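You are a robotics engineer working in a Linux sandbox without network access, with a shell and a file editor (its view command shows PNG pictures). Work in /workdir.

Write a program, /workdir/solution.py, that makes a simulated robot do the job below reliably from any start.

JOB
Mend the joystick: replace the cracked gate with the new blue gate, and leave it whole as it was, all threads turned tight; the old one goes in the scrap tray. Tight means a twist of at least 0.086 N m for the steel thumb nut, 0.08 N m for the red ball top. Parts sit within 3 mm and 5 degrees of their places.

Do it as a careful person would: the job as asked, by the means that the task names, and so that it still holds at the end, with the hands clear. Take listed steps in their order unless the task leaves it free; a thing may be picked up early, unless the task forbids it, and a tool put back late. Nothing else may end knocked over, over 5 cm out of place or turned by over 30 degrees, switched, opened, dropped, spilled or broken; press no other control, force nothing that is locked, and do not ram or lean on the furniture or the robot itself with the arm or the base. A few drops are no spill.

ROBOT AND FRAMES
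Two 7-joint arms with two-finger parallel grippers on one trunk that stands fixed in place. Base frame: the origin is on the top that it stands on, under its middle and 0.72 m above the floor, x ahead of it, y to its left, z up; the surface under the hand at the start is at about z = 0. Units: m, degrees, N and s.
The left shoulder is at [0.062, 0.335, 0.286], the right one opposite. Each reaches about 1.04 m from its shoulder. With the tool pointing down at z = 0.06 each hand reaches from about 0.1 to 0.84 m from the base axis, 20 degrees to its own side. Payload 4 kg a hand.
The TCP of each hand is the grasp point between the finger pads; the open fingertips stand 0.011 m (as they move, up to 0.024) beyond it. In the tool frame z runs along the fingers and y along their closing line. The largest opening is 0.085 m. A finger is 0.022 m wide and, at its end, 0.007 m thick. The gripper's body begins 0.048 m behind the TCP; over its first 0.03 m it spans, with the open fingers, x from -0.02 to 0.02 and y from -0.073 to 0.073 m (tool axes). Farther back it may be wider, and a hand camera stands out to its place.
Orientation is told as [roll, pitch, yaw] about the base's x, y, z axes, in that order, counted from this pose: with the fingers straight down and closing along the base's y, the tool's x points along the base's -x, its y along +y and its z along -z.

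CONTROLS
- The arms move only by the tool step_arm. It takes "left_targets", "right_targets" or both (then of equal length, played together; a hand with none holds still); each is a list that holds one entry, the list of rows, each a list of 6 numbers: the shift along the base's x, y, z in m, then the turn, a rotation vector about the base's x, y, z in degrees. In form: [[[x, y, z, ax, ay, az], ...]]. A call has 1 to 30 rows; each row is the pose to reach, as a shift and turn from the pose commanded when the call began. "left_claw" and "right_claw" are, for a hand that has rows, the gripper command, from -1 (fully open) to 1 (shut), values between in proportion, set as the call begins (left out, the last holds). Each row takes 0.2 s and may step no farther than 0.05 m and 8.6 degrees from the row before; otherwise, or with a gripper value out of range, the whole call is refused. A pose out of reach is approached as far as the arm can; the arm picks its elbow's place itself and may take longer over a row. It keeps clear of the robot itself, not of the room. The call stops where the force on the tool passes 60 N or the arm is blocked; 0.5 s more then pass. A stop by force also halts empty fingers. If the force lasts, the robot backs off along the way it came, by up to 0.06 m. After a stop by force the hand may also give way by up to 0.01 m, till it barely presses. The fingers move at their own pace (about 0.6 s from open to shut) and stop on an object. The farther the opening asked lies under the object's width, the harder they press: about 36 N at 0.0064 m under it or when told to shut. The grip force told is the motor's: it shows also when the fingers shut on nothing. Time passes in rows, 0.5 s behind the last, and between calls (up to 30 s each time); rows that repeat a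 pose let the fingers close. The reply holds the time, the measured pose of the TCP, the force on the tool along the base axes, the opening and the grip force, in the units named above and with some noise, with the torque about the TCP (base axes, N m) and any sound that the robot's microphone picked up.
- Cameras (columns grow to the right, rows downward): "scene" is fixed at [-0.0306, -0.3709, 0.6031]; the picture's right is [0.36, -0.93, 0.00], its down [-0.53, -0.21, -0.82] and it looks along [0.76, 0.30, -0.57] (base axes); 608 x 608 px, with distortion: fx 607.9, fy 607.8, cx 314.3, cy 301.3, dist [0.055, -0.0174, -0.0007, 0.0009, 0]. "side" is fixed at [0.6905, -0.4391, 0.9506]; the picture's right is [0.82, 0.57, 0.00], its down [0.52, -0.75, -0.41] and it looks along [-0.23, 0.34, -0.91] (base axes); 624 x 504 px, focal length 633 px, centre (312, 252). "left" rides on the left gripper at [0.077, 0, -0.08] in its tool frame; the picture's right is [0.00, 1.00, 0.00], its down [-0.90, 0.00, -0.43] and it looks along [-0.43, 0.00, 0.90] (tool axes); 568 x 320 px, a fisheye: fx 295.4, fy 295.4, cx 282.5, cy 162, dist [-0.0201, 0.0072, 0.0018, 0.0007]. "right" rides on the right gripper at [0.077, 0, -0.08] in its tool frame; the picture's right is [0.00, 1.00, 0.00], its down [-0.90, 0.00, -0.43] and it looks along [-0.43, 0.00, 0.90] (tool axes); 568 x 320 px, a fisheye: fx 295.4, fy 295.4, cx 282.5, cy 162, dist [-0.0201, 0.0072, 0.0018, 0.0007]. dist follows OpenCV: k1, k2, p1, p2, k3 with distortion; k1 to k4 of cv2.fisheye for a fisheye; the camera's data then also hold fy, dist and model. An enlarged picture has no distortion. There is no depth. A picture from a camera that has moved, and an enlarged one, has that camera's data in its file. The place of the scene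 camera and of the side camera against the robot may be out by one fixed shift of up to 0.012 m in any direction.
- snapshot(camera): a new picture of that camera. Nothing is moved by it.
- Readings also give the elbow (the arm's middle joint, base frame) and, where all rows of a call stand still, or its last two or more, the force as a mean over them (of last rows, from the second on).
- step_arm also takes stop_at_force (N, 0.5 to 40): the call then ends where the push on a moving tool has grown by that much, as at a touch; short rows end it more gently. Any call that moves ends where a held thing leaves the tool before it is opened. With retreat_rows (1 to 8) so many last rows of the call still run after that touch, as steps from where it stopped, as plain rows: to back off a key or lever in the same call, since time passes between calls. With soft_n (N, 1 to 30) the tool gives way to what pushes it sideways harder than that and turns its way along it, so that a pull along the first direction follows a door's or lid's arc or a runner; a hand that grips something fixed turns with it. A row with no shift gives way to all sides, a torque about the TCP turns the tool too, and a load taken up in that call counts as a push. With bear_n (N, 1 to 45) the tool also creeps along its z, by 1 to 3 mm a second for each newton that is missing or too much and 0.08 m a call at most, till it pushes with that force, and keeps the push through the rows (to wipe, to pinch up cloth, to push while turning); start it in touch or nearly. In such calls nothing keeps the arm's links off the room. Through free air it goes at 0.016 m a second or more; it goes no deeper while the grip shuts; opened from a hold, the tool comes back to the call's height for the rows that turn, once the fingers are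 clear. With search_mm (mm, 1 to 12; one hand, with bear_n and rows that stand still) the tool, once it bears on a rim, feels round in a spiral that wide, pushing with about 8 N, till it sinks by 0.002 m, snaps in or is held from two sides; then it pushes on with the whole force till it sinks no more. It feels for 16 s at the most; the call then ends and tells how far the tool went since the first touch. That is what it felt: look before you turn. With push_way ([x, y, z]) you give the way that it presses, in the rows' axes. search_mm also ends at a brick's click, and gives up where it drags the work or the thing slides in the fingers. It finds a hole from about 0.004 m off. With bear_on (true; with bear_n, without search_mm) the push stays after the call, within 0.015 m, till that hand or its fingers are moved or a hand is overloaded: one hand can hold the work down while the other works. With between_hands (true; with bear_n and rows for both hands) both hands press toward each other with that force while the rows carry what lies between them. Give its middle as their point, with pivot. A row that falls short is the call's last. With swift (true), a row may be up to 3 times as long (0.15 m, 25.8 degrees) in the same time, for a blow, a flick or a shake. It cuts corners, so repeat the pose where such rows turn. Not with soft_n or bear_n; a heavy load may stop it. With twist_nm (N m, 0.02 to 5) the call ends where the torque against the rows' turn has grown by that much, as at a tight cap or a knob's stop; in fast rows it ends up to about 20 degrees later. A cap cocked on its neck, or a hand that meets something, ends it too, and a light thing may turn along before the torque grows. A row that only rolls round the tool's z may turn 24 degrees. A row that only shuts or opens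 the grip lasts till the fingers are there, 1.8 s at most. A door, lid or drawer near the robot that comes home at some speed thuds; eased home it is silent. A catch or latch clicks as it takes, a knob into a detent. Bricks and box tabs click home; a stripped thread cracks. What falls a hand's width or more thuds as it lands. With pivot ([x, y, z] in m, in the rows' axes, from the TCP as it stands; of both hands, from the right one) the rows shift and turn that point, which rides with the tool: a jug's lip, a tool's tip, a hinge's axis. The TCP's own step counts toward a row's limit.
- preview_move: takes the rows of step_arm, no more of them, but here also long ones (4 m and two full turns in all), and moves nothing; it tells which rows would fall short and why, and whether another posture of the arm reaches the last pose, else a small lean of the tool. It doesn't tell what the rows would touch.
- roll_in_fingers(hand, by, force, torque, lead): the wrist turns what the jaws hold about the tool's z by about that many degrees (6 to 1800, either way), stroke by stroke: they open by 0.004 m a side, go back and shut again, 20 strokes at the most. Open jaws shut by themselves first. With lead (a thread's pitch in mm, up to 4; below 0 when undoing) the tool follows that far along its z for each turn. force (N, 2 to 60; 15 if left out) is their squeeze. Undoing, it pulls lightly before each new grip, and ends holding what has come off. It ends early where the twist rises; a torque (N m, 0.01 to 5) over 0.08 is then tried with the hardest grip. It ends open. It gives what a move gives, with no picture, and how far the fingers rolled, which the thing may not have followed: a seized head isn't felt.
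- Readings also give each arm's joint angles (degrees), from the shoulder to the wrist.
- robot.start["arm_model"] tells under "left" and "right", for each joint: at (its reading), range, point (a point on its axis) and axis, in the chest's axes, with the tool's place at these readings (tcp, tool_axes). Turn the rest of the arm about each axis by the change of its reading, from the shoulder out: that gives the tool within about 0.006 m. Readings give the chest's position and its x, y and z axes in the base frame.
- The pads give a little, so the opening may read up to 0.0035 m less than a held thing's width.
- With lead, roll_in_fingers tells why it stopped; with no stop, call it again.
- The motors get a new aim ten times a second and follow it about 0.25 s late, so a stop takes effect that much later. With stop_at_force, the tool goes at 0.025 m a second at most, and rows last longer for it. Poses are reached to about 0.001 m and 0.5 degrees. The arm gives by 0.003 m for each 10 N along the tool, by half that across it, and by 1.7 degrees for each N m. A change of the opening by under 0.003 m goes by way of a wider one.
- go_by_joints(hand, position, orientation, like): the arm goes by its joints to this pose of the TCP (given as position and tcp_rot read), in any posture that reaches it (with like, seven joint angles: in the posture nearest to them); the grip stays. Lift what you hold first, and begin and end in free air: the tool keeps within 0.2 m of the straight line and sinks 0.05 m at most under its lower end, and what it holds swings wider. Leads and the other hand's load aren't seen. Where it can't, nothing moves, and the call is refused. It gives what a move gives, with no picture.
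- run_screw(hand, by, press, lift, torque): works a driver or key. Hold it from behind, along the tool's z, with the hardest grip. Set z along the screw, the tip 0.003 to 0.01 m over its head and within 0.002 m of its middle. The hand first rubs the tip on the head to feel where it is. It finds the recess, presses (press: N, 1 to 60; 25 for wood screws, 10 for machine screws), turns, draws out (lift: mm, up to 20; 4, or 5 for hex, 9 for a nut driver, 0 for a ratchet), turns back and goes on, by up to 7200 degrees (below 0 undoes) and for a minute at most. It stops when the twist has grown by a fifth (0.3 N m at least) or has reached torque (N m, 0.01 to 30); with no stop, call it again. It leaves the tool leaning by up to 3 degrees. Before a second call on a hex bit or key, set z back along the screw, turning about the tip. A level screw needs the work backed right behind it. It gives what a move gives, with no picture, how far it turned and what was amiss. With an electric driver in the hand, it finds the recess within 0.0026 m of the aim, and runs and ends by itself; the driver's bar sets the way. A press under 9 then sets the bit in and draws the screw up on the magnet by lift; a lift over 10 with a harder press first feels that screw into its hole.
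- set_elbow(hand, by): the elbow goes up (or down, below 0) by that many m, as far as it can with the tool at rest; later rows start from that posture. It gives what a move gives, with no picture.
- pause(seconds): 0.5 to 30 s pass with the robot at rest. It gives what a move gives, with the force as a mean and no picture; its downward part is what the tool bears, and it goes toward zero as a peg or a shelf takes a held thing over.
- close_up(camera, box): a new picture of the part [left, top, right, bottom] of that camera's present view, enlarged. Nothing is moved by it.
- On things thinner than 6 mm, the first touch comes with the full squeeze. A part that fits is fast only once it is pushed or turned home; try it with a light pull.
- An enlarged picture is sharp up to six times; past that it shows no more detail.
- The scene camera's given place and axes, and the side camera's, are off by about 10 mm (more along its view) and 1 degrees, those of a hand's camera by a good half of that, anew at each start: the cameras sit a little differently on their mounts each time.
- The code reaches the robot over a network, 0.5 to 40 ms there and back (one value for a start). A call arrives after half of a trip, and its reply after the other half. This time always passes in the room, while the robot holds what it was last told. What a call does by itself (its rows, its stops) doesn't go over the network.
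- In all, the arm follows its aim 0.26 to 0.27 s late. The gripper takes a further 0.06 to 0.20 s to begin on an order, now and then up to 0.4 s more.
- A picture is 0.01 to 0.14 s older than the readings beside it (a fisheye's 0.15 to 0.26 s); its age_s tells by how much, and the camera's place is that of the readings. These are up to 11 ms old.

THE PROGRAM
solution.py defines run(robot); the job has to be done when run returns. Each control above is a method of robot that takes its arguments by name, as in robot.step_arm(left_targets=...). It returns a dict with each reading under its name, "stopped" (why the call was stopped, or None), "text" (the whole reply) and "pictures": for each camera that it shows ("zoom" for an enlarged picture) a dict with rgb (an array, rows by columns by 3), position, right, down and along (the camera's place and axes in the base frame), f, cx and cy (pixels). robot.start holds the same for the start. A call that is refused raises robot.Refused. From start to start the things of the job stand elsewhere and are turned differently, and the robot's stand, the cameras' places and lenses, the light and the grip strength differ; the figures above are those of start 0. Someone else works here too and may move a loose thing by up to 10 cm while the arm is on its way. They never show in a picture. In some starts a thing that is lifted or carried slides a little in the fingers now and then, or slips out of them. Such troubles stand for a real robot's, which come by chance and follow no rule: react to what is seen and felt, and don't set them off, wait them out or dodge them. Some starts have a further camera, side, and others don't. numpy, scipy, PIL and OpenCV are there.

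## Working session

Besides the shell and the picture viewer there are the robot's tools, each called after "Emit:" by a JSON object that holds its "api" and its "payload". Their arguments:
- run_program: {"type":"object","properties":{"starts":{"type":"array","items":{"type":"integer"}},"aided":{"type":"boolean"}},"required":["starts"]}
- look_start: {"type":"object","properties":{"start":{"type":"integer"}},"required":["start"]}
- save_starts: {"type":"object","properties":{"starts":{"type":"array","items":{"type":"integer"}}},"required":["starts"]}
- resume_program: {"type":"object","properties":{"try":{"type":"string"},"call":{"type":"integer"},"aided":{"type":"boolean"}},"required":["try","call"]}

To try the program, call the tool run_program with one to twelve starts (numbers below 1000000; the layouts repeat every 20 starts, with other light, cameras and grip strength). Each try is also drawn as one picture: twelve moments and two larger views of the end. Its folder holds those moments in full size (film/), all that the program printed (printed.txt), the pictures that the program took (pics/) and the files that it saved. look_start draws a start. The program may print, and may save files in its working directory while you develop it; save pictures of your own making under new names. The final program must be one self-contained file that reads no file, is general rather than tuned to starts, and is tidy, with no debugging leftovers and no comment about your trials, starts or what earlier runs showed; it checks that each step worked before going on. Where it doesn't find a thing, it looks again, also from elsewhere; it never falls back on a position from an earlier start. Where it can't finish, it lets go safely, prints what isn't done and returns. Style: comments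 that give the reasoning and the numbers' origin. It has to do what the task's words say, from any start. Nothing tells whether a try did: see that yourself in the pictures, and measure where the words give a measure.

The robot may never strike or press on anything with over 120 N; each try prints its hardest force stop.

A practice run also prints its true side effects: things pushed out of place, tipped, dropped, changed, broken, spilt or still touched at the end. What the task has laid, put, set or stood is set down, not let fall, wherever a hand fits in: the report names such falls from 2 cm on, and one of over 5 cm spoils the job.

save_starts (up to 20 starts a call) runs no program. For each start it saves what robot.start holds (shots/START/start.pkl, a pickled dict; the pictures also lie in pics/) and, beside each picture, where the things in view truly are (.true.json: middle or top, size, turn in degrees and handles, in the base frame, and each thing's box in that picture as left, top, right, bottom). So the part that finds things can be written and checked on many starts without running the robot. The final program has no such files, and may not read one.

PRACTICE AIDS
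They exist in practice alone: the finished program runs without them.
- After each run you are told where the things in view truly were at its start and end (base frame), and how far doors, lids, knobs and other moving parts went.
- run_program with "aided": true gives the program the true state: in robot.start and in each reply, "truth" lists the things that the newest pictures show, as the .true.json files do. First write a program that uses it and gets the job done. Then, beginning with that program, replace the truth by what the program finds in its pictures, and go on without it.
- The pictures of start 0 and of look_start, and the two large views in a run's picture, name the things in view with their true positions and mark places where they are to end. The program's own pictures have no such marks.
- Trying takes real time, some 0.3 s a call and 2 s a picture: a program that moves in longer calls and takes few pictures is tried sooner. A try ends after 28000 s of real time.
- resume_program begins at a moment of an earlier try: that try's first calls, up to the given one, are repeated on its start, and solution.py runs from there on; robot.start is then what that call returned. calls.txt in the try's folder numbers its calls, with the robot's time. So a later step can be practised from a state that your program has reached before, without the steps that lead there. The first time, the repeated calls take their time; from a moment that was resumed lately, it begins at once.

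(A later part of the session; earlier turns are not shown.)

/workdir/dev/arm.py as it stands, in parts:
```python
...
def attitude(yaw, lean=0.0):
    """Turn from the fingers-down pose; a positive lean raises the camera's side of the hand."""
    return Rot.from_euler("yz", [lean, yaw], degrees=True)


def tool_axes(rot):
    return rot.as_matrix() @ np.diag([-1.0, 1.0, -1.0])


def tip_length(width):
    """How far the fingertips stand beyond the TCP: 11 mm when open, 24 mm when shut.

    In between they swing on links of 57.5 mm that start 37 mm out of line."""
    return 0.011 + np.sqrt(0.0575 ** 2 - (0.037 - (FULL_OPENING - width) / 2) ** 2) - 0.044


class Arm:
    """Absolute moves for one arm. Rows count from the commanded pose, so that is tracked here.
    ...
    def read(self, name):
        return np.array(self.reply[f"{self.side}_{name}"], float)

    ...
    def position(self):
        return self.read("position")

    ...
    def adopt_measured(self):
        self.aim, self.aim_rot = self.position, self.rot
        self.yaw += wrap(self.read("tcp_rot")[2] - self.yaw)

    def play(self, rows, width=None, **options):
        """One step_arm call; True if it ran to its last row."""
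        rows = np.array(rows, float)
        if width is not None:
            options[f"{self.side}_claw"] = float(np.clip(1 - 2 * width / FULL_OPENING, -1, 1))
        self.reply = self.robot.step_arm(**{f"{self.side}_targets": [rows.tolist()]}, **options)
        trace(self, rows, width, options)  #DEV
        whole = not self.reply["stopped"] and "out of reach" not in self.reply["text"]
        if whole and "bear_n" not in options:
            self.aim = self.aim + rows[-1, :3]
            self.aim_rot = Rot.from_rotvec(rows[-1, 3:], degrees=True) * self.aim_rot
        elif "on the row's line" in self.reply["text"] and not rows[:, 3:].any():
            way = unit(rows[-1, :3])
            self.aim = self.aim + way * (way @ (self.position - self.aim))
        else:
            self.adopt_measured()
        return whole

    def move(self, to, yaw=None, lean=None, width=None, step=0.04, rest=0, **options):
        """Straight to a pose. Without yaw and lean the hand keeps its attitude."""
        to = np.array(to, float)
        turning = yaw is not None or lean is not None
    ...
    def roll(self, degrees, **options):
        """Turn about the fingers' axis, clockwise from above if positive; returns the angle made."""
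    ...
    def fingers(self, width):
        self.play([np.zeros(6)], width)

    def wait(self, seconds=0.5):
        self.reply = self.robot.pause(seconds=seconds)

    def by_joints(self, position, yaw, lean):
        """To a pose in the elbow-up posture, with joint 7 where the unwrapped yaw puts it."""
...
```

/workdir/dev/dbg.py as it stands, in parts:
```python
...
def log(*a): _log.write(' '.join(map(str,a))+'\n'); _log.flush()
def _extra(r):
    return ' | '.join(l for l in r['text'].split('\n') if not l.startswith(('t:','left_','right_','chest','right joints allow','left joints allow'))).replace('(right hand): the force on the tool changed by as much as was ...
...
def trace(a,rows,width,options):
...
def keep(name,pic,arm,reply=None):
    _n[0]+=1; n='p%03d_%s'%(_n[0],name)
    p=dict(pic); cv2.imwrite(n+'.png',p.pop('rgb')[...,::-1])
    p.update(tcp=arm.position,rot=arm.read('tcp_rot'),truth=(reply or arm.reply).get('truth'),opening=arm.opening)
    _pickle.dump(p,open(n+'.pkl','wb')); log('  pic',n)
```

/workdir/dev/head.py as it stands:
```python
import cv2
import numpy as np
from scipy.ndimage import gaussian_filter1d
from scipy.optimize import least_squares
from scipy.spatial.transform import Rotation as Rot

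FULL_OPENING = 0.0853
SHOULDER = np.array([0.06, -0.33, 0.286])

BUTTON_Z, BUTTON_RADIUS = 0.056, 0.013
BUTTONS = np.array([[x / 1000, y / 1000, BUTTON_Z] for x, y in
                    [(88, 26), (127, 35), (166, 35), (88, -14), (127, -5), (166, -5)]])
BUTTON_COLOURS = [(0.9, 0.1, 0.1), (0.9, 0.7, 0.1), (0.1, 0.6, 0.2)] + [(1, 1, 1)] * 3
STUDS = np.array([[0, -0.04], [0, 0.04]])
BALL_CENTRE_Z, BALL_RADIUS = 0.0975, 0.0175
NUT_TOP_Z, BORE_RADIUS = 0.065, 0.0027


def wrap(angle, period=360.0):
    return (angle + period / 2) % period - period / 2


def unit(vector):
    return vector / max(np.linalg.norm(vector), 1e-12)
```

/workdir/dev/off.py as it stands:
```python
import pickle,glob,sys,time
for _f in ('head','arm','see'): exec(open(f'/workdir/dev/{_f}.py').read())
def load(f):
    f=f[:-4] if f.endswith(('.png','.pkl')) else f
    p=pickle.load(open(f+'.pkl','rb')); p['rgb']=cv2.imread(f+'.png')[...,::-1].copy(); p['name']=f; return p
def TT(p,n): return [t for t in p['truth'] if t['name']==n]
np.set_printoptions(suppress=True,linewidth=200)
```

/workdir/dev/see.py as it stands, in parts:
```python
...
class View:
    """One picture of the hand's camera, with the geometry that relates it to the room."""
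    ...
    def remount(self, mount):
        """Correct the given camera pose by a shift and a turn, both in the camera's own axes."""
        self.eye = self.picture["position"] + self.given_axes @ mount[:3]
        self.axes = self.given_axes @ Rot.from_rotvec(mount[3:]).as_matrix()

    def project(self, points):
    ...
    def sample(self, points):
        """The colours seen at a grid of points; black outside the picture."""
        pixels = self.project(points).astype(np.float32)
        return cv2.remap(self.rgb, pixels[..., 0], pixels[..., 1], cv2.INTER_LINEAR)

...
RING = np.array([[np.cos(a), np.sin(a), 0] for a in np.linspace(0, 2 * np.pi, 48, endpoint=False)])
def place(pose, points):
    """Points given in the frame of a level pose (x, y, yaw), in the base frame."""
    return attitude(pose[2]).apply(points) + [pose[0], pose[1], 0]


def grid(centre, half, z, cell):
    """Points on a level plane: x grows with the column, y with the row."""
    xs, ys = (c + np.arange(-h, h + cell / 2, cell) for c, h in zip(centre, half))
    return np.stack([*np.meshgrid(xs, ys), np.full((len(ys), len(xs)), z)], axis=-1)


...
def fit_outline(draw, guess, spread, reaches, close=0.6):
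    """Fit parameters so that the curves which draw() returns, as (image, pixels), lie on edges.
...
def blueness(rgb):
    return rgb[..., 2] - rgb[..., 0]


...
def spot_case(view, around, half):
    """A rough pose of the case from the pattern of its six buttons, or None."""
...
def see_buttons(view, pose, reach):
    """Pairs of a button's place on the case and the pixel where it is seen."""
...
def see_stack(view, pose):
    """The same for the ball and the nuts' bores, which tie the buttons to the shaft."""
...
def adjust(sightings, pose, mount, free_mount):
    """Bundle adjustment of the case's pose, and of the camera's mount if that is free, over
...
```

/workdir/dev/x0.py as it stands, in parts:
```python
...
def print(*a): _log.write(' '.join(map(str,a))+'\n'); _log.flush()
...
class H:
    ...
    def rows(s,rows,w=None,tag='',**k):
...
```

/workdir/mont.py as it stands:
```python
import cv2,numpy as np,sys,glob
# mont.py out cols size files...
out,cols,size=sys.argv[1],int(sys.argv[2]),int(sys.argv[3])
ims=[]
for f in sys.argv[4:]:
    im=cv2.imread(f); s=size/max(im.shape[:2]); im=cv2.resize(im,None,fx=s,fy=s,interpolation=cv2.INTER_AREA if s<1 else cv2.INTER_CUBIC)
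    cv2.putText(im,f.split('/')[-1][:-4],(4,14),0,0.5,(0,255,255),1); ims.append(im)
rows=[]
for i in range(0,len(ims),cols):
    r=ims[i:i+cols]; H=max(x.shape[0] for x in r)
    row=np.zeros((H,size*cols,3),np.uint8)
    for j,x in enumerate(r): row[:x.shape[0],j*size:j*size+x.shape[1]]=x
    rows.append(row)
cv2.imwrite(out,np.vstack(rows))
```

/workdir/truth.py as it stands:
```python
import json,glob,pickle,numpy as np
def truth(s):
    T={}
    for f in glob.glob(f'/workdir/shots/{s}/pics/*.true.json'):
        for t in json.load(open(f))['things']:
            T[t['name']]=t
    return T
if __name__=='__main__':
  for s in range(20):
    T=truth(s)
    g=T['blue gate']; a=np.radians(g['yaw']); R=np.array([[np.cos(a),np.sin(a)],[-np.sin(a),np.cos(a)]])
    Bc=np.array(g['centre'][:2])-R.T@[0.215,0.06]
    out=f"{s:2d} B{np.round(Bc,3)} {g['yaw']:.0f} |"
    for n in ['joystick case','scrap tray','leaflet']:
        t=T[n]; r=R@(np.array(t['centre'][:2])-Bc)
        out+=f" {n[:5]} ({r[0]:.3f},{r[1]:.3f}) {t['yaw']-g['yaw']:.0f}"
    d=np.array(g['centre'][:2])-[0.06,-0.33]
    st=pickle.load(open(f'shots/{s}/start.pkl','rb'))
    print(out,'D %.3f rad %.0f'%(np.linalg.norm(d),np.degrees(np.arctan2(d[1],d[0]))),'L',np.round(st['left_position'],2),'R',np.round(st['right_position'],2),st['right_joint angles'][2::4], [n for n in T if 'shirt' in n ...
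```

View /workdir/pics/m2.png

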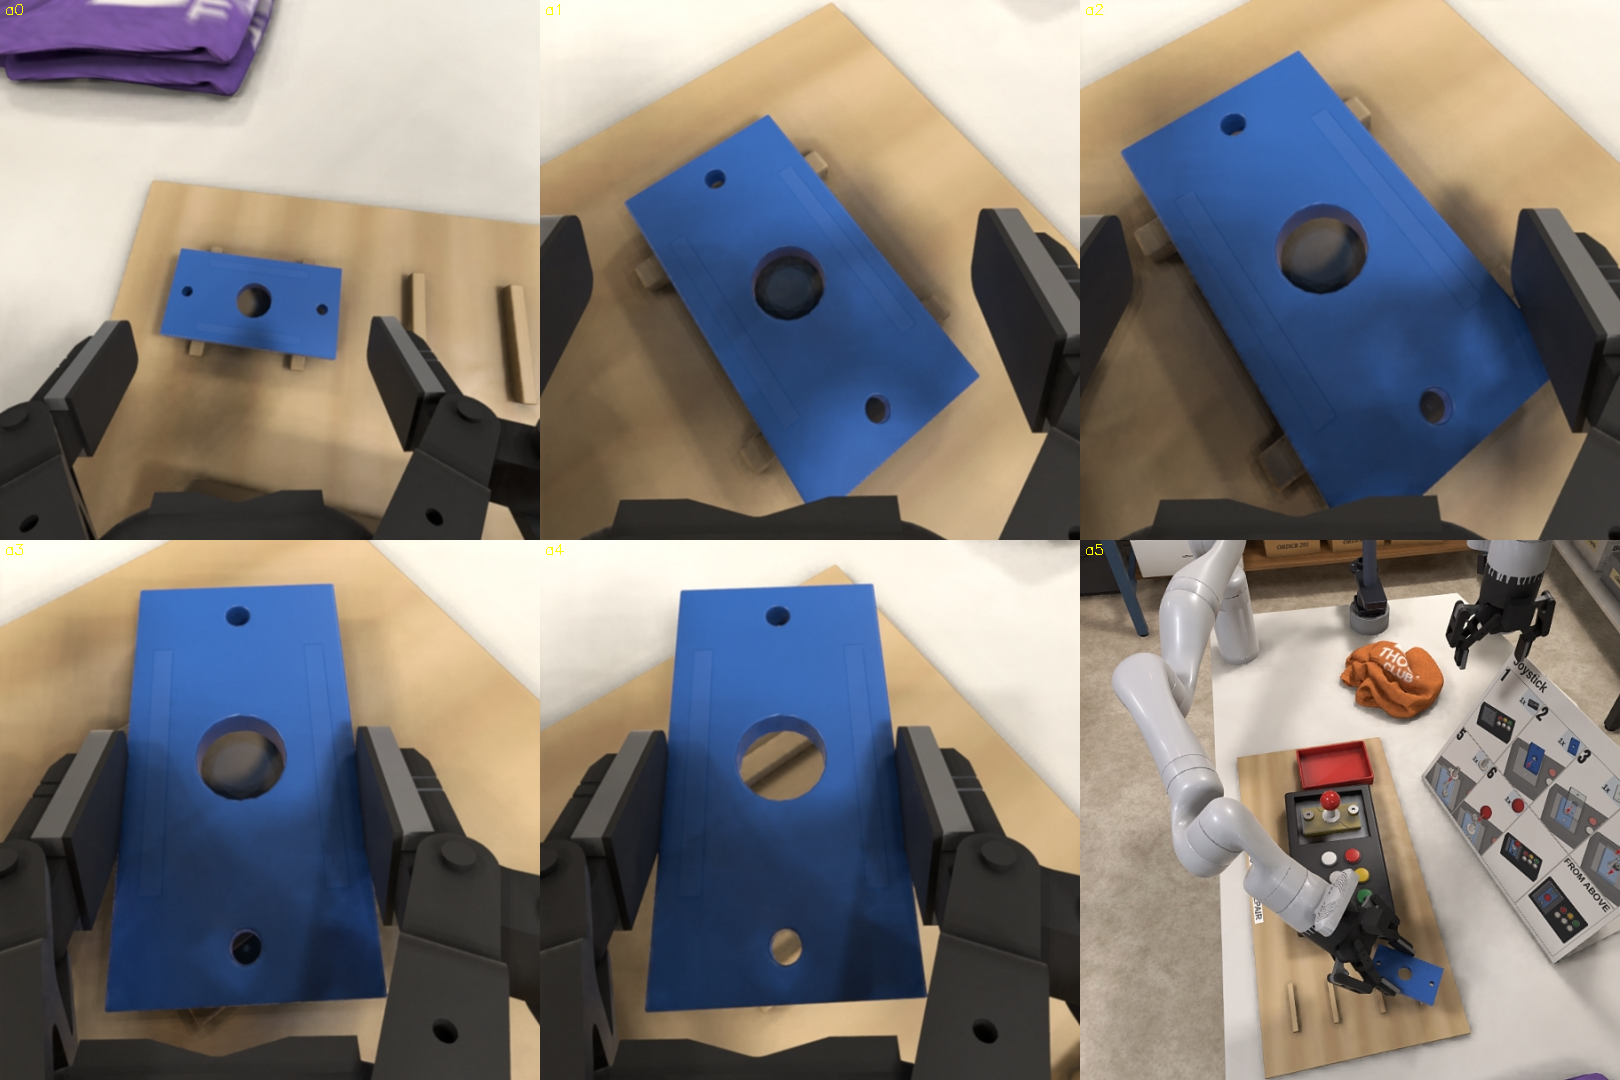

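```bash
cd /workdir && cat > dev/t3.py <<'EOF'
exec(open('dev/off.py').read())
from truth import truth
def hull(w):
    t=tip_length(w); P=[]
    prof=[(w/2+0.007,t,0.011),(w/2+0.013,t-0.028,0.0135),(w/2+0.0305,t-0.046,0.0135),(0.071,-0.085,0.0135)]
    for a,b in zip(prof,prof[1:]):
        for s in np.linspace(0,1,5):
            y,z,x=np.array(a)*(1-s)+np.array(b)*s
            P+=[(-x,y,z),(-x,-y,z)]
    for s in np.linspace(0,1,5):
        y=(w/2+0.012)*(1-s)+0.015*s; z=(t-0.04)*(1-s)-0.075*s
        P+=[(-0.02,y,z),(-0.02,-y,z)]
    for z in (-0.08,-0.1,-0.14):
        P+=[(-0.04,y,z) for y in (-0.03,0,0.03)]
    return np.array(P)
def tcp_for(c,R,z): return np.array([c[0],c[1],z])-R@[-0.011,0,tip_length(0.054)]
for s in range(20):
    T=truth(s); g=T['blue gate']; k=T['joystick case']; out=f'{s:2d}'
    for skew,zc in ((35,0.0165),(38,0.0165),(38,0.019)):
      az=g['yaw']+90-skew
      for lean in range(15,70):
        R=tool_axes(attitude(az-180,lean)); p=tcp_for(g['centre'],R,zc)
        if np.linalg.norm(p-R[:,2]*0.3095-SHOULDER)<0.728: break
      gap=1
      for w in (0.085,0.07,0.054):
        P=hull(w)@R.T+p; q=attitude(k['yaw']).inv().apply(P-[*k['centre'][:2],0])
        d=np.maximum(np.c_[abs(q[:,0])-0.135,abs(q[:,1])-0.08,q[:,2]-0.051],-1); dist=np.where((d>0).any(1),np.linalg.norm(np.maximum(d,0),axis=1),d.max(1))
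        gap=min(gap,dist.min())
      out+=f' | lean {lean} gap {gap*1000:5.1f}'
    print(out)
EOF
python3 dev/t3.py; python3 - <<'EOF'
import cv2
a=cv2.imread('/workdir/shots/0/pics/000_scene.png')[60:240,340:560]
cv2.imwrite('/workdir/pics/m1.png',cv2.resize(a,None,fx=5,fy=5,interpolation=cv2.INTER_CUBIC))
EOF
```

```text
 0 | lean 31 gap   3.0 | lean 29 gap   4.4 | lean 29 gap   5.4
 1 | lean 23 gap   5.9 | lean 22 gap   7.7 | lean 22 gap   9.1
 2 | lean 44 gap  14.1 | lean 41 gap  16.2 | lean 41 gap  17.2
 3 | lean 22 gap  33.5 | lean 21 gap  36.2 | lean 21 gap  36.8
 4 | lean 28 gap   9.5 | lean 26 gap  11.3 | lean 26 gap  12.8
 5 | lean 31 gap  11.0 | lean 29 gap  12.8 | lean 29 gap  14.6
 6 | lean 33 gap  19.0 | lean 31 gap  21.3 | lean 31 gap  22.8
 7 | lean 22 gap  36.2 | lean 21 gap  39.1 | lean 21 gap  39.9
 8 | lean 20 gap  23.3 | lean 20 gap  24.4 | lean 20 gap  26.1
 9 | lean 28 gap  13.1 | lean 26 gap  15.1 | lean 26 gap  16.9
10 | lean 39 gap   4.5 | lean 36 gap   9.8 | lean 36 gap  10.1
11 | lean 35 gap   2.0 | lean 33 gap   3.8 | lean 33 gap   6.0
12 | lean 32 gap  14.8 | lean 30 gap  18.1 | lean 30 gap  19.8
13 | lean 27 gap  20.3 | lean 25 gap  22.7 | lean 25 gap  24.4
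14 | lean 25 gap  18.7 | lean 24 gap  21.5 | lean 24 gap  22.9
15 | lean 27 gap   3.0 | lean 26 gap   4.7 | lean 26 gap   6.2
16 | lean 43 gap  15.3 | lean 39 gap  18.6 | lean 39 gap  19.7
17 | lean 31 gap   4.8 | lean 29 gap   7.3 | lean 29 gap   9.1
18 | lean 22 gap  36.2 | lean 21 gap  38.9 | lean 21 gap  39.8
19 | lean 24 gap  15.4 | lean 23 gap  17.1 | lean 23 gap  18.8
```

View /workdir/pics/m1.png

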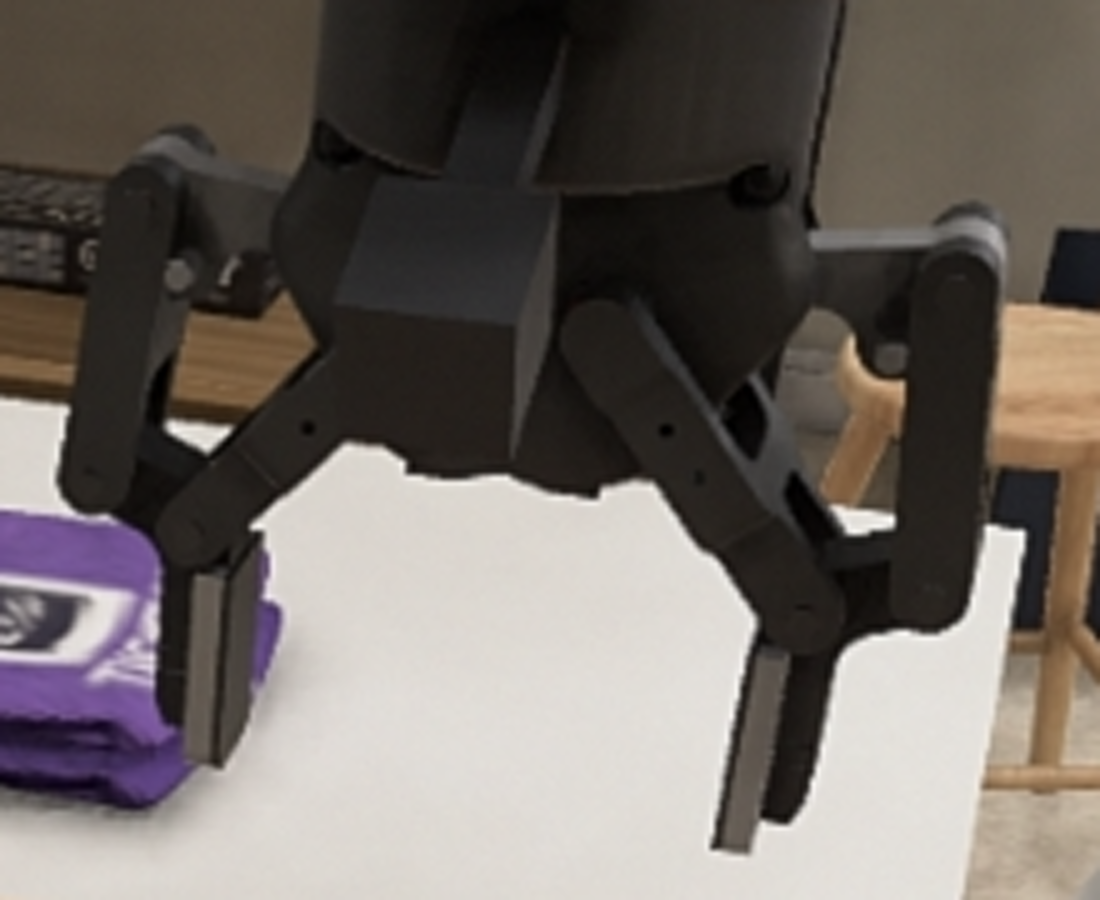

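```bash
cd /workdir && cat > dev/t3.py <<'EOF'
exec(open('dev/off.py').read())
from truth import truth
def hull(w):
    t=tip_length(w); P=[]
    prof=[(w/2+0.007,t,0.011),(w/2+0.013,t-0.040,0.011),(w/2+0.029,t-0.046,0.0135),(0.071,-0.085,0.0135)]
    for a,b in zip(prof,prof[1:]):
        for s in np.linspace(0,1,7):
            y,z,x=np.array(a)*(1-s)+np.array(b)*s
            P+=[(-x,y,z),(-x,-y,z)]
    for s in np.linspace(0,1,5):
        y=(w/2+0.012)*(1-s)+0.015*s; z=(t-0.04)*(1-s)-0.075*s
        P+=[(-0.02,y,z),(-0.02,-y,z)]
    for z in (-0.08,-0.1,-0.14):
        P+=[(-0.04,y,z) for y in (-0.03,0,0.03)]
    return np.array(P)
def tcp_for(c,R,z,w): return np.array([c[0],c[1],z])-R@[-0.011,0,tip_length(w)]
def gaps(P,k):
    q=attitude(k['yaw']).inv().apply(P-[*k['centre'][:2],0])
    d=np.c_[abs(q[:,0])-0.135,abs(q[:,1])-0.08,q[:,2]-0.051]; a=np.where((d>0).any(1),np.linalg.norm(np.maximum(d,0),axis=1),d.max(1)).min()
    b=1
    for B in BUTTONS:
        d=np.c_[np.hypot(q[:,0]+0.068-B[0],q[:,1]-B[1])-0.013,q[:,2]-0.058]; b=min(b,np.where((d>0).any(1),np.linalg.norm(np.maximum(d,0),axis=1),d.max(1)).min())
    return a*1000,b*1000
for s in range(20):
    T=truth(s); g=T['blue gate']; k=T['joystick case']; out=f'{s:2d}'
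    for skew,minlean in ((38,25),(38,32)):
      az=g['yaw']+90-skew
      for lean in range(minlean,70):
        R=tool_axes(attitude(az-180,lean)); p=tcp_for(g['centre'],R,0.02,0.085)
        if np.linalg.norm(p-R[:,2]*0.3095-SHOULDER)<0.728: break
      out+=f' || lean {lean}'
      for w,z in ((0.085,0.0205),(0.07,0.02),(0.054,0.018)):
        out+=' | %4.0f %4.0f'%gaps(hull(w)@R.T+tcp_for(g['centre'],R,z,w),k)
    print(out)
EOF
python3 dev/t3.py; grep -rh -i "preview\|fall short\|falls short" runs/00[3-6]*/printed.txt | head -5 | cut -c1-600
```

```text
 0 || lean 30 |    6   18 |    7   22 |    8   26 || lean 32 |    5   17 |    6   20 |    7   24
 1 || lean 25 |    6   21 |   10   25 |   10   28 || lean 32 |    3   16 |    6   19 |    6   23
 2 || lean 42 |   18   42 |   23   42 |   25   42 || lean 42 |   18   42 |   23   42 |   25   42
 3 || lean 25 |   36   59 |   38   60 |   38   60 || lean 32 |   31   49 |   31   49 |   31   49
 4 || lean 27 |   11   47 |   13   47 |   17   47 || lean 32 |    8   41 |   10   41 |   15   41
 5 || lean 30 |   11   33 |   16   36 |   21   38 || lean 32 |   10   31 |   15   34 |   20   37
 6 || lean 32 |   23   43 |   28   47 |   31   50 || lean 32 |   23   43 |   28   47 |   31   50
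 7 || lean 25 |   39   53 |   38   54 |   36   54 || lean 32 |   31   41 |   30   42 |   28   41
 8 || lean 25 |   21   42 |   26   47 |   31   51 || lean 32 |   17   38 |   23   43 |   26   46
 9 || lean 27 |   14   36 |   18   39 |   23   41 || lean 32 |   11   32 |   15   34 |   20   37
10 || lean 37 |   13   27 |   11   29 |   13   29 || lean 37 |   13   27 |   11   29 |   13   29
11 || lean 34 |    5   24 |    6   25 |    9   26 || lean 34 |    5   24 |    6   25 |    9   26
12 || lean 31 |   19   37 |   23   39 |   25   39 || lean 32 |   18   36 |   22   37 |   24   38
13 || lean 26 |   23   54 |   28   55 |   32   55 || lean 32 |   19   47 |   25   47 |   28   48
14 || lean 25 |   28   41 |   25   44 |   21   44 || lean 32 |   21   30 |   19   32 |   16   32
15 || lean 27 |    4   36 |    8   39 |    9   40 || lean 32 |    2   30 |    6   33 |    6   34
16 || lean 41 |   20   42 |   24   43 |   26   42 || lean 41 |   20   42 |   24   43 |   26   42
17 || lean 30 |    8   32 |    9   32 |   12   32 || lean 32 |    7   29 |    8   30 |   11   30
18 || lean 25 |   38   55 |   38   56 |   36   55 || lean 32 |   31   43 |   30   43 |   28   43
19 || lean 25 |   15   38 |   19   40 |   24   42 || lean 32 |   11   31 |   15   33 |   19   36
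right hand would fall short: row 1, 2 (row 1: joint 4 at its end (1 is at the shoulder); short by 0.123 m and 0.0 degrees; no clear posture reaches the last pose from here; it does with the tool turned by [1.0, -30.0, 0.0] degrees about the base axes)
```

```bash
cd /workdir && cat > dev/t4.py <<'EOF'
exec(open('dev/off.py').read())
from truth import truth
for s in range(20):
    T=truth(s); L=T['leaflet']; k=T['joystick case']; b=T['red ball top']; t=T['scrap tray']
    nut=place([*b['centre'][:2],k['yaw']],[0,0.04,0])
    def dist(p):
        q=attitude(L['yaw']).inv().apply(np.r_[p[:2],0]-[*L['centre'][:2],0]); return -q[1]-L['size'][1]/2, q[0]
    st=pickle.load(open(f'shots/{s}/start.pkl','rb')); v=View(st['pictures']['right'],np.zeros(6))
    g=T['blue gate']; B=[*place([*g['centre'][:2],g['yaw']],[-0.215,-0.06,0])[:2],g['yaw']]
    def col(x,y): return np.median(v.sample(grid(place(B,[x,y,0])[:2],(0.01,0.01),0.005,0.002)).reshape(-1,3),0)
    w,tb=col(-0.235,-0.09),col(-0.235,-0.175)
    print(s,L['size'],'nut',np.round(dist(nut),3),'tray',np.round(dist(t['centre']),3),'wood',w,np.round(np.log(w[0]/w[2]),2),'table',tb,np.round(np.log((tb[0]+1)/(tb[2]+1)),2))
EOF
python3 dev/t4.py; python3 - <<'EOF'
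import cv2
cv2.imwrite('/tmp/a.png',cv2.imread('/workdir/shots/14/pics/000_scene.png'))
EOF
python3 mont.py pics/m1.png 3 600 shots/{14,19,1}/pics/000_scene.png
```

```text
0 [0.42, 0.193, 0.265] nut [0.173 0.087] tray [ 0.274 -0.061] wood [225.34961 197.33887 152.08594] 0.39 table [235.5625  230.73438 219.07812] 0.07
1 [0.42, 0.193, 0.265] nut [ 0.18  -0.139] tray [ 0.222 -0.308] wood [238.98047 199.61133 149.46875] 0.47 table [255.      254.65625 244.90625] 0.04
2 [0.42, 0.193, 0.265] nut [ 0.175 -0.156] tray [ 0.152 -0.294] wood [254.25    211.45312 155.2832 ] 0.49 table [254.95898 254.89844 254.66309] 0.0
3 [0.42, 0.193, 0.265] nut [0.257 0.014] tray [ 0.209 -0.135] wood [252.44922 218.80469 168.75195] 0.4 table [254.875   254.83398 254.83398] 0.0
4 [0.42, 0.193, 0.265] nut [ 0.214 -0.16 ] tray [ 0.193 -0.321] wood [225.41992 188.31055 140.85352] 0.47 table [247.39062 238.25    233.875  ] 0.06
5 [0.42, 0.193, 0.265] nut [ 0.149 -0.08 ] tray [ 0.159 -0.243] wood [184.20117 160.125   131.71875] 0.34 table [223.3125  222.26562 229.     ] -0.03
6 [0.42, 0.193, 0.265] nut [ 0.187 -0.11 ] tray [ 0.203 -0.258] wood [224.125   189.72461 153.53418] 0.38 table [249.9414  246.29883 251.5166 ] -0.01
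7 [0.42, 0.193, 0.265] nut [0.24  0.013] tray [ 0.261 -0.164] wood [240.78125 207.      149.66309] 0.48 table [244.      238.71875 223.9375 ] 0.09
8 [0.42, 0.193, 0.265] nut [ 0.155 -0.055] tray [ 0.176 -0.211] wood [254.90234 237.      170.59375] 0.4 table [254.97559 254.8711  254.90625] 0.0
9 [0.42, 0.193, 0.265] nut [ 0.213 -0.059] tray [ 0.247 -0.214] wood [203.875 185.375 142.375] 0.36 table [222.96484 234.24902 233.01758] -0.04
10 [0.42, 0.193, 0.265] nut [ 0.256 -0.108] tray [ 0.236 -0.282] wood [232.19824 193.11719 142.60352] 0.49 table [254.88281 252.28125 247.22461] 0.03
11 [0.42, 0.193, 0.265] nut [0.218 0.029] tray [ 0.278 -0.127] wood [222.43066 192.      153.21875] 0.37 table [245.07422 241.1914  240.93652] 0.02
12 [0.42, 0.193, 0.265] nut [ 0.252 -0.075] tray [ 0.247 -0.239] wood [251.92188 204.9961  149.84766] 0.52 table [255.      254.85938 245.89453] 0.04
13 [0.42, 0.193, 0.265] nut [0.199 0.055] tray [ 0.255 -0.081] wood [215.77734 188.32129 154.0586 ] 0.34 table [243.09375 246.1875  254.14062] -0.04
14 [0.42, 0.193, 0.265] nut [ 0.256 -0.07 ] tray [ 0.092 -0.005] wood [229.83594 218.14062 187.1875 ] 0.21 table [245.13672 254.82227 254.90039] -0.04
15 [0.42, 0.193, 0.265] nut [ 0.196 -0.183] tray [ 0.136 -0.354] wood [196.5     164.46875 130.20703] 0.41 table [218.46094 214.41016 215.875  ] 0.01
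16 [0.42, 0.193, 0.265] nut [ 0.215 -0.078] tray [ 0.231 -0.219] wood [205.     184.     147.2041] 0.33 table [232.35156 244.33203 250.99512] -0.08
17 [0.42, 0.193, 0.265] nut [0.231 0.101] tray [ 0.256 -0.073] wood [205.97168  169.85352  124.600586] 0.5 table [235.15039 227.85156 218.125  ] 0.07
18 [0.42, 0.193, 0.265] nut [ 0.176 -0.186] tray [ 0.109 -0.347] wood [213.20508 187.6416  145.9082 ] 0.38 table [234.1875  234.88281 231.03125] 0.01
19 [0.42, 0.193, 0.265] nut [ 0.148 -0.15 ] tray [ 0.152 -0.309] wood [168.92969 149.84375 126.     ] 0.29 table [212.10254 218.10254 236.10254] -0.11
```

View /workdir/pics/m1.png

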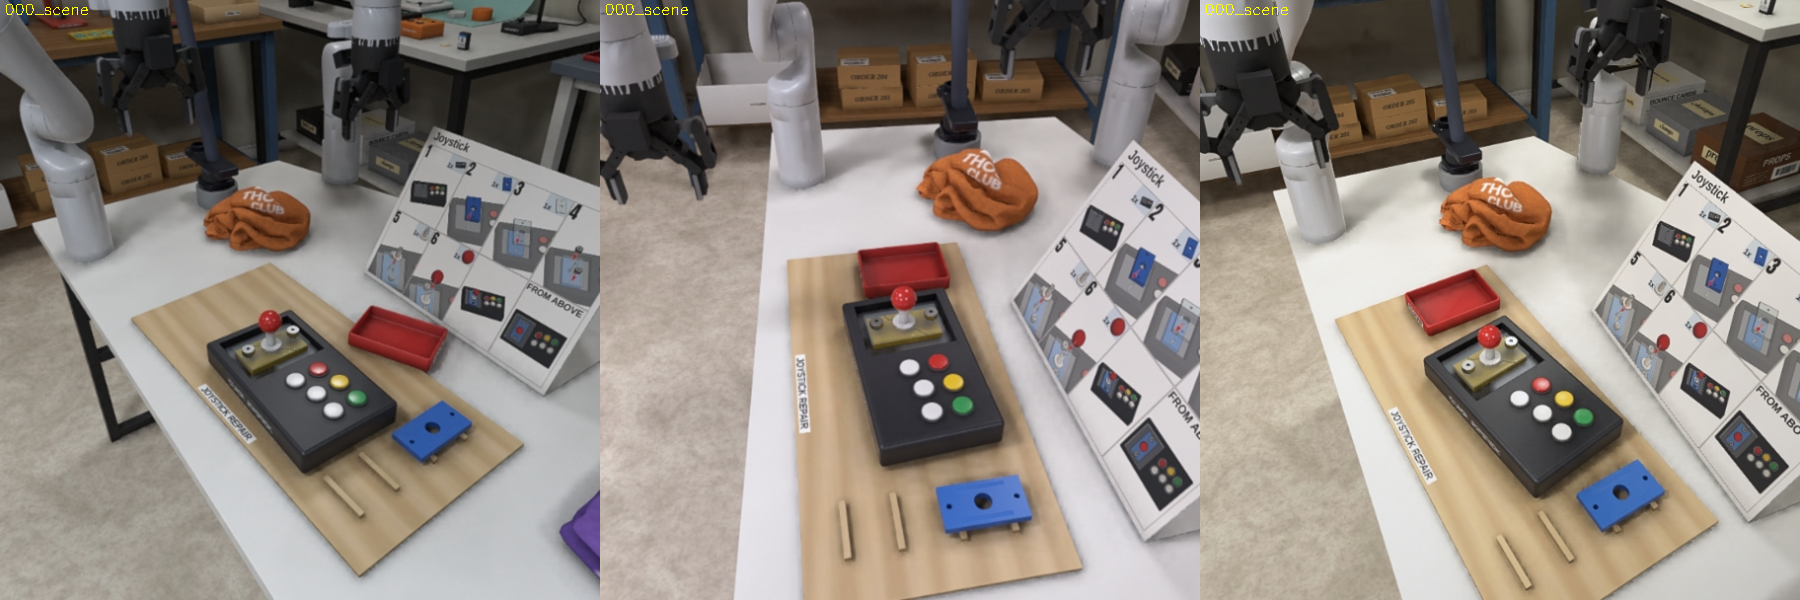

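```bash
cd /workdir && python3 - <<'EOF'
s=open('dev/arm.py').read()
old=s[s.index("        whole = not self.reply"):s.index("        return whole\n")]
new='''        whole = not self.reply["stopped"] and "out of reach" not in self.reply["text"]
        shift, turn = rows[-1, :3], rows[-1, 3:]
        if whole:
            self.aim = self.aim + shift
            self.aim_rot = Rot.from_rotvec(turn, degrees=True) * self.aim_rot
        elif "on the row's line" in self.reply["text"] and not turn.any():
            self.aim = self.aim + unit(shift) * (unit(shift) @ (self.position - self.aim))
        else:
            self.adopt_measured()
        if "search_mm" in options:
            self.adopt_measured()
        elif "bear_n" in options:
            self.aim[2] = self.position[2]
'''
open('dev/arm.py','w').write(s.replace(old,new))
EOF
cat > dev/e2.py <<'EOF'
class Part:
    def __init__(s,name,width,height,seat,hold,pitch=0,entry=0):
        s.name,s.width,s.height,s.seat,s.hold,s.pitch,s.entry=name,width,height,np.array(seat),hold,pitch,entry
        s.at=None; s.yaw=0
class Job:
    def __init__(s,robot):
        s.robot=robot; s.arm=Arm(robot,'right'); s.mount=np.zeros(6)
    def look(s,tag='v',box=None):
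        s.arm.wait()
        r=s.robot.snapshot(camera='right') if box is None else s.robot.close_up(camera='right',box=box)
        p=r['pictures']['right' if box is None else 'zoom']; s.truth=r['truth']
        keep(tag,dict(p,mount=s.mount,case=getattr(s,'case',None),held=getattr(s,'held',None)),s.arm,r)
        return View(p,s.mount)
    def T(s,name): return [t for t in s.truth if t['name']==name]
    def cam(s,c,yaw,lean): return np.array(c)-tool_axes(attitude(yaw,lean))@[0.077,0,-0.08],yaw,lean
    def calibrate(s):
        a=s.arm
        a.by_joints(*s.cam([0.60,-0.12,0.48],-90,20)); V=[s.look('o')]; s.truth0=s.truth
        pose=spot_case(V[0],(0.62,-0.17),(0.3,0.22))
        for c,yaw,lean in [((0.06,0.06,0.35),-90,0),((0.05,0.0,0.24),-250,20),((0.07,-0.04,0.23),-270,0),((0.17,0,0.27),-180,0),((0.04,0.11,0.22),-90,-15),((0.0,0.077,0.24),-90,0)]:
            a.move(*s.cam(place(pose,c),pose[2]+yaw,lean)); V.append(s.look('s'))
        S=[]
        for v in V:
            p=spot_case(v,place(pose,[0.127,0.01,0])[:2],(0.09,0.09)); S.append((v,see_buttons(v,p,0.005) if p is not None else []))
        pose,mount,m=adjust([x for x in S if x[1]],pose,np.zeros(6),True)
        for v in V: v.remount(mount)
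        S=[(v,see_buttons(v,pose,0.001)+see_stack(v,pose)) for v in V]
        s.case,s.mount,m=adjust(S,pose,mount,True); log('CAL',s.case,s.mount,m,[len(x[1]) for x in S])
    def over(s,xy,yaw,lean=0,z=0.155,width=None):
        a=s.arm
        if a.aim[2]<0.135: a.move([*a.aim[:2],0.14])
        return a.move([*xy[:2],z],yaw,lean,width)
    def refit(s,tag='c'):
        v=s.look(tag); pr=see_buttons(v,s.case,0.004)
        if len(pr)<5:
            p=spot_case(v,s.case[:2],(0.25,0.2)); pr=see_buttons(v,p,0.005); s.case=p
        p,_,m=adjust([(v,pr)],s.case,s.mount,False); log('CASE',np.round(p*[1000,1000,1],2),len(pr),round(m,2)); s.case=p
    def settle(s,goal,offset,within=0.00035,yaw=None,lean=None):
        a=s.arm
        for i in range(14):
            rot=a.aim_rot if yaw is None else attitude(yaw,lean)
            turn=yaw is not None and (i==0 or abs(wrap(a.read('tcp_rot')[2]-yaw))>0.4)
            a.move(goal-(rot if turn else a.rot).apply(offset)+[0,0,0.002*(i%2)],*((yaw,lean) if turn else ()),rest=2)
            miss=(a.position+a.rot.apply(offset)-goal)[:2]
            if np.linalg.norm(miss)<within and (yaw is None or abs(wrap(a.read('tcp_rot')[2]-yaw))<=0.4): break
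            a.aim[:2]+=(a.position-a.aim)[:2]/(i+3)
        log('SETTLED',i,np.round(miss*1000,2))
    def grip(s,p,yaw):
        a=s.arm; tcp=p.at+[0,0,p.hold+tip_length(p.width)]
        a.move(tcp+[0,0,p.height+0.006],yaw,0,width=p.width+0.010)
        a.move(tcp,step=0.005,stop_at_force=4)
        a.fingers(0)
        off=a.rot.inv().apply(p.at-a.position); off[1]=0; s.held=(p.name,off,0.0)
        log('GRIP',p.name,a.opening,np.round(off*1000,1))
        if abs(a.opening-p.width+0.001)>0.003: raise RuntimeError('grip '+p.name)
    def lift(s,dz):
        return s.arm.move(s.arm.aim+[0,0,dz],step=0.005,stop_at_force=6)
    def yaw_ends(s):
        a=s.arm; return a.yaw-167-a.wrist_angle,a.yaw+167-a.wrist_angle
    def at_stack(s,p,tag):
        s.over(place(s.case,[0,0,0]),s.case[2]-90,width=None if tag[0]=='h' else p.width+0.01); s.refit(tag)
    def unscrew(s,p):
        a=s.arm; log('== unscrew',p.name); s.at_stack(p,'c'); p.at=place(s.case,p.seat)
        a.move([*p.at[:2],0.155]); a.roll(a.yaw-s.yaw_ends()[0])
        s.grip(p,a.yaw)
        for k in range(12):
            made=a.roll(a.yaw-s.yaw_ends()[1]); p.at[2]-=made/360*p.pitch
            if a.move(a.aim+[0,0,0.004],step=0.001,stop_at_force=5) and s.lift(0.02): break
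            a.move(p.at+[0,0,p.hold+tip_length(p.width)],width=p.width+0.009,rest=2)
            a.roll(a.yaw-s.yaw_ends()[0]); a.fingers(0)
        log('STROKES',k+1)
    def put(s,p,xy,z,yaw,room=0.010):
        a=s.arm; _,off,tilt=s.held; tcp=np.r_[xy[:2],z]-attitude(yaw,tilt).apply(off)
        s.over(tcp,yaw,tilt,z=0.14); s.look('hp_'+p.name,ZB)
        a.move(tcp+[0,0,0.035 if p.name=='old' else 0.008]); a.move(tcp-[0,0,0.006],step=0.002,stop_at_force=3)
        p.at=a.position+a.rot.apply(off); p.yaw=a.yaw+90; log('PUT',p.name,np.round(p.at*1000,1)); p.at[2]=z
        a.fingers(p.width+room); s.held=None
        a.move(a.aim+[0,0,0.07]); s.look('d_'+p.name)
    def pick(s,p,tn):
        a=s.arm; log('== pick',p.name); s.over(p.at,p.yaw-90,z=0.14,width=p.width+0.03)
        a.move([*p.at[:2],0.10]); s.look('l_'+p.name); s.look('lz_'+p.name,[164,40,404,280])
        t=min(s.T(tn),key=lambda t:np.linalg.norm(t['centre'][:2]-p.at[:2])); d=t['centre'][:2]-p.at[:2]; log('TRUE-MEM',d*1000)
        p.at[:2]+=d-np.clip(d,-0.0003,0.0003)
        s.grip(p,p.yaw-90); s.look('hg_'+p.name,ZB); s.lift(0.02)
    def creep(s,n,force=3,**k):
        s.arm.play([np.zeros(6)]*n,bear_n=force,push_way=[0,0,-1],**k)
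        z=(s.arm.position+s.arm.rot.apply(s.held[1]))[2]; log('CREEP bottom',round(z*1000,1)); return z
    def seat(s,p,err=(0,0)):
        a=s.arm; log('== seat',p.name); _,off,tilt=s.held; yaw=s.case[2]-90
        s.over(place(s.case,[0,0,0.125])-attitude(yaw,tilt).apply(off),yaw,tilt); s.refit('h_'+p.name); s.look('hz_'+p.name,ZB)
        goal=place(s.case,p.seat+[*err,0]); yaw=s.case[2]-90
        if p.width>0.05:
            a.move(np.r_[goal[:2],0.10]-attitude(yaw,tilt).apply(off),yaw,tilt)
            a.move(np.r_[goal[:2],0.070]-attitude(yaw,tilt).apply(off),step=0.005,stop_at_force=4)
            s.settle(np.r_[goal[:2],0.068],off,yaw=yaw,lean=tilt)
        else:
            a.move(np.r_[goal[:2],0.11]-attitude(yaw,tilt).apply(off),yaw,tilt)
            s.settle(np.r_[goal[:2],p.entry+0.004],off)
        s.look('he_'+p.name,ZB)
        want=p.seat[2]+6.5*p.pitch
        z=s.creep(int((p.entry+0.004-want)/0.016/0.2)+5)
        if z>want+0.0015:
            z=s.creep(10,6)
        if z>want+0.0015:
            z=s.creep(3,8,search_mm=3)
        s.look('hs_'+p.name,ZB)
    def leave(s,p):
        a=s.arm; a.fingers(p.width+0.009); s.held=None; a.move([*a.aim[:2],0.14]); s.look('e_'+p.name)
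    def torque(s):
        t=[]
        for i in range(4): s.arm.wait(); t.append(s.arm.read('ft_torque')[2])
        log('TORQUE',t,np.mean(t))
    def screw(s,p,mode):
        a=s.arm; log('== screw',p.name,mode); xy=a.aim[:2].copy()
        if mode=='rif':
            for i in range(5):
                a.reply=s.robot.roll_in_fingers(hand='right',by=1800,lead=p.pitch*1000,torque=0.13); a.adopt_measured(); trace(a,None,None,'RIF')
                if 'twist' in a.reply['text'] or 'torque ' in _extra(a.reply): break
            a.yaw=a.read('tcp_rot')[2]; a.yaw=a.yaw-360*round((a.yaw-(a.wrist_angle-165))/360)
            return
        total=0
        for k in range(11):
            want=a.yaw-s.yaw_ends()[0]
            o=dict(bear_n=3) if k<2 else {}
            if total>1500: o['pace']=8
            made=a.roll(want,twist_nm=0.07,**o); total+=made; log('MADE',round(made),round(total))
            if a.reply['stopped']: s.torque(); break
            z=a.aim[2]-(0 if k<2 else p.pitch*made/360)
            a.move([*place(s.case,p.seat)[:2],z],width=p.width+0.009,rest=2); a.roll(a.yaw-s.yaw_ends()[1]); a.fingers(0)
        z=a.aim[2]
        a.move([*place(s.case,p.seat)[:2],z],width=p.width+0.009,rest=2); a.roll(a.yaw-s.yaw_ends()[1]); a.fingers(0); s.torque()
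        if mode=='steps':
            for i in range(14):
                a.roll(6,pace=3); s.torque()
        else:
            for tw in (0.12,0.12,0.2):
                made=a.roll(60,pace=2,twist_nm=tw); log('MADE',made); s.torque(); a.fingers(p.width+0.009); a.fingers(0)
    def fetch_gate(s,p):
        a=s.arm; log('== fetch'); g=[t for t in s.truth0 if t['name']=='blue gate'][0]
        a.move([*a.aim[:2],0.2]); a.move(*s.cam([g['centre'][0]-0.06,g['centre'][1]-0.04,0.22],-130,35),width=0.0853); s.look('b'); g=s.T('blue gate')[0]
        c=np.array(g['centre']); az=g['yaw']+52; c[:2]-=0.003*np.array([np.cos(np.radians(az)),np.sin(np.radians(az))])
        def tcp(w,z): return np.r_[c[:2],z]-tool_axes(attitude(az-180,lean))@[-0.011,0,tip_length(w)]
        for lean in range(30,60):
            if np.linalg.norm(tcp(0.085,0.02)-tool_axes(attitude(az-180,lean))[:,2]*0.3095-SHOULDER)<0.726: break
        log('LEAN',lean)
        a.move(tcp(0.085,0.08),az-180,lean); s.look('b2'); log(a.read('joint angles'))
        a.move(tcp(0.085,0.035)); a.move(tcp(0.085,0.0205),step=0.003,stop_at_force=4); log(a.read('joint angles'))
        for w,z in ((0.078,0.0205),(0.072,0.02),(0.067,0.0195),(0.062,0.019),(0.058,0.018)):
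            a.move(tcp(w,z),width=w,rest=1)
        a.move(tcp(0.054,0.0175)); a.fingers(0)
        v=s.look('hg_new',[124,0,444,320])
        rot=a.rot; pos=a.position
        def body(x): return rot*attitude(0,-x[3])*attitude(90+x[4]),pos+rot.apply(x[:3])
        g=s.T('blue gate')[0]; x0=np.r_[rot.inv().apply(np.r_[g['centre'][:2],0.015]-pos),lean,0]
        s.lift(0.03); v=s.look('hl_new',[124,0,444,320]); rot=a.rot; pos=a.position
        im=blueness(v.rgb)
        def draw(x):
            R,t=body(x); out=[(-im,v.project(R.apply(RING*0.0105+[0,0,0.01])+t))]
            e=np.linspace(-1,1,21)[:-1]; one=np.ones(20)
            rect=np.r_[np.c_[e,-one],np.c_[one,e],np.c_[-e,one],np.c_[-one,-e]]*[0.027,0.05]
            return [(im,v.project(R.apply(np.c_[rect,np.full(80,0.01)])+t))]
        x,sh=fit_outline(draw,x0,[0.003,0.001,0.003,5,2],[12,6,3,2],close=1.0); log('INHAND',np.round(x0*[1e3,1e3,1e3,1,1],2),np.round(x*[1e3,1e3,1e3,1,1],2),sh)
        s.held=('new',x[:3],x[3])
        a.move(a.aim+[-0.02,-0.02,0.09])
ZB=[164,80,404,320]
def run(robot):
    L=Arm(robot,'left'); L.move([*L.aim[:2],0.40]); L.move([0.36,0.30,0.42])
    j=Job(robot); j.calibrate(); a=j.arm
    variant=int(round(j.T('red ball top')[0]['centre'][0]*1000))%2; log('VARIANT',variant)
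    g=[t for t in j.truth0 if t['name']=='blue gate'][0]; B=[*place([*g['centre'][:2],g['yaw']],[-0.215,-0.06,0])[:2],g['yaw']]
    ball=Part('ball',0.035,0.032,[0,0,0.083],0.0047,0.001,0.092); sleeve=Part('sleeve',0.0145,0.028,[0,0,0.053],0.0105,0,0.092)
    nuts=[Part('nut%d'%i,0.02,0.012,[*STUDS[i],0.053],0.0026,0.0008,0.064) for i in (0,1)]
    cover=Part('cover',0.058,0.006,[0,0,0.047],0.001,0,0.064); old=Part('old',0.054,0.01,[0,0,0.037],0.0018,0,0.064); new=Part('new',0.054,0.01,[0,0,0.037],0.0018,0,0.064)
    def spot(x,y): return place(B,[x,y,0])
    j.unscrew(ball); j.put(ball,spot(-0.14,-0.115),0.007,B[2]-90)
    def take(p):
        log('== take',p.name); j.at_stack(p,'c'); p.at=place(j.case,p.seat); j.grip(p,j.case[2]-90); j.look('hg_'+p.name,ZB)
        if not j.lift(0.10-p.seat[2]): raise RuntimeError('lift')
    take(sleeve); j.put(sleeve,spot(-0.08,-0.11),0.007,B[2]-90)
    for i,n in enumerate(nuts): j.unscrew(n); j.put(n,spot(-0.02+0.055*i,-0.105),0.007,B[2]-90)
    take(cover); j.put(cover,spot(-0.24,-0.092),0.007,B[2]-90)
    take(old); t=[t for t in j.truth0 if t['name']=='scrap tray'][0]; j.put(old,t['centre'],0.011,t['yaw']-90,0.008)
    a.move(*j.cam([0.55,-0.14,0.40],-90,20)); j.look('o2')
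    j.fetch_gate(new); j.seat(new); j.leave(new)
    j.pick(cover,'clear gate cover'); j.seat(cover); j.leave(cover)
    for i,n in enumerate(nuts):
        j.pick(n,'steel thumb nut'); j.seat(n,(0.001*i*variant,0)); j.screw(n,[['twist','rif'],['twist','steps']][variant][i]); j.leave(n)
    j.pick(sleeve,'white dust sleeve'); j.seat(sleeve); j.leave(sleeve)
    j.pick(ball,'red ball top'); j.seat(ball); j.screw(ball,['steps','twist'][variant]); j.leave(ball)
    a.move(*j.cam([0.55,-0.14,0.40],-90,20)); j.look('o3')
EOF
cat dev/head.py dev/dbg.py dev/arm.py dev/see.py dev/e2.py > solution.py; python3 -c "import ast;ast.parse(open('solution.py').read())"; python3 -c "
from truth import truth
for s in (0,5,6,8,9,1,19): print(s,truth(s)['red ball top']['centre'])"
```

```text
0 [0.595, -0.16, 0.099]
5 [0.588, -0.154, 0.099]
6 [0.586, -0.16, 0.099]
8 [0.548, -0.15, 0.099]
9 [0.583, -0.168, 0.099]
1 [0.577, -0.179, 0.099]
19 [0.569, -0.18, 0.099]
```

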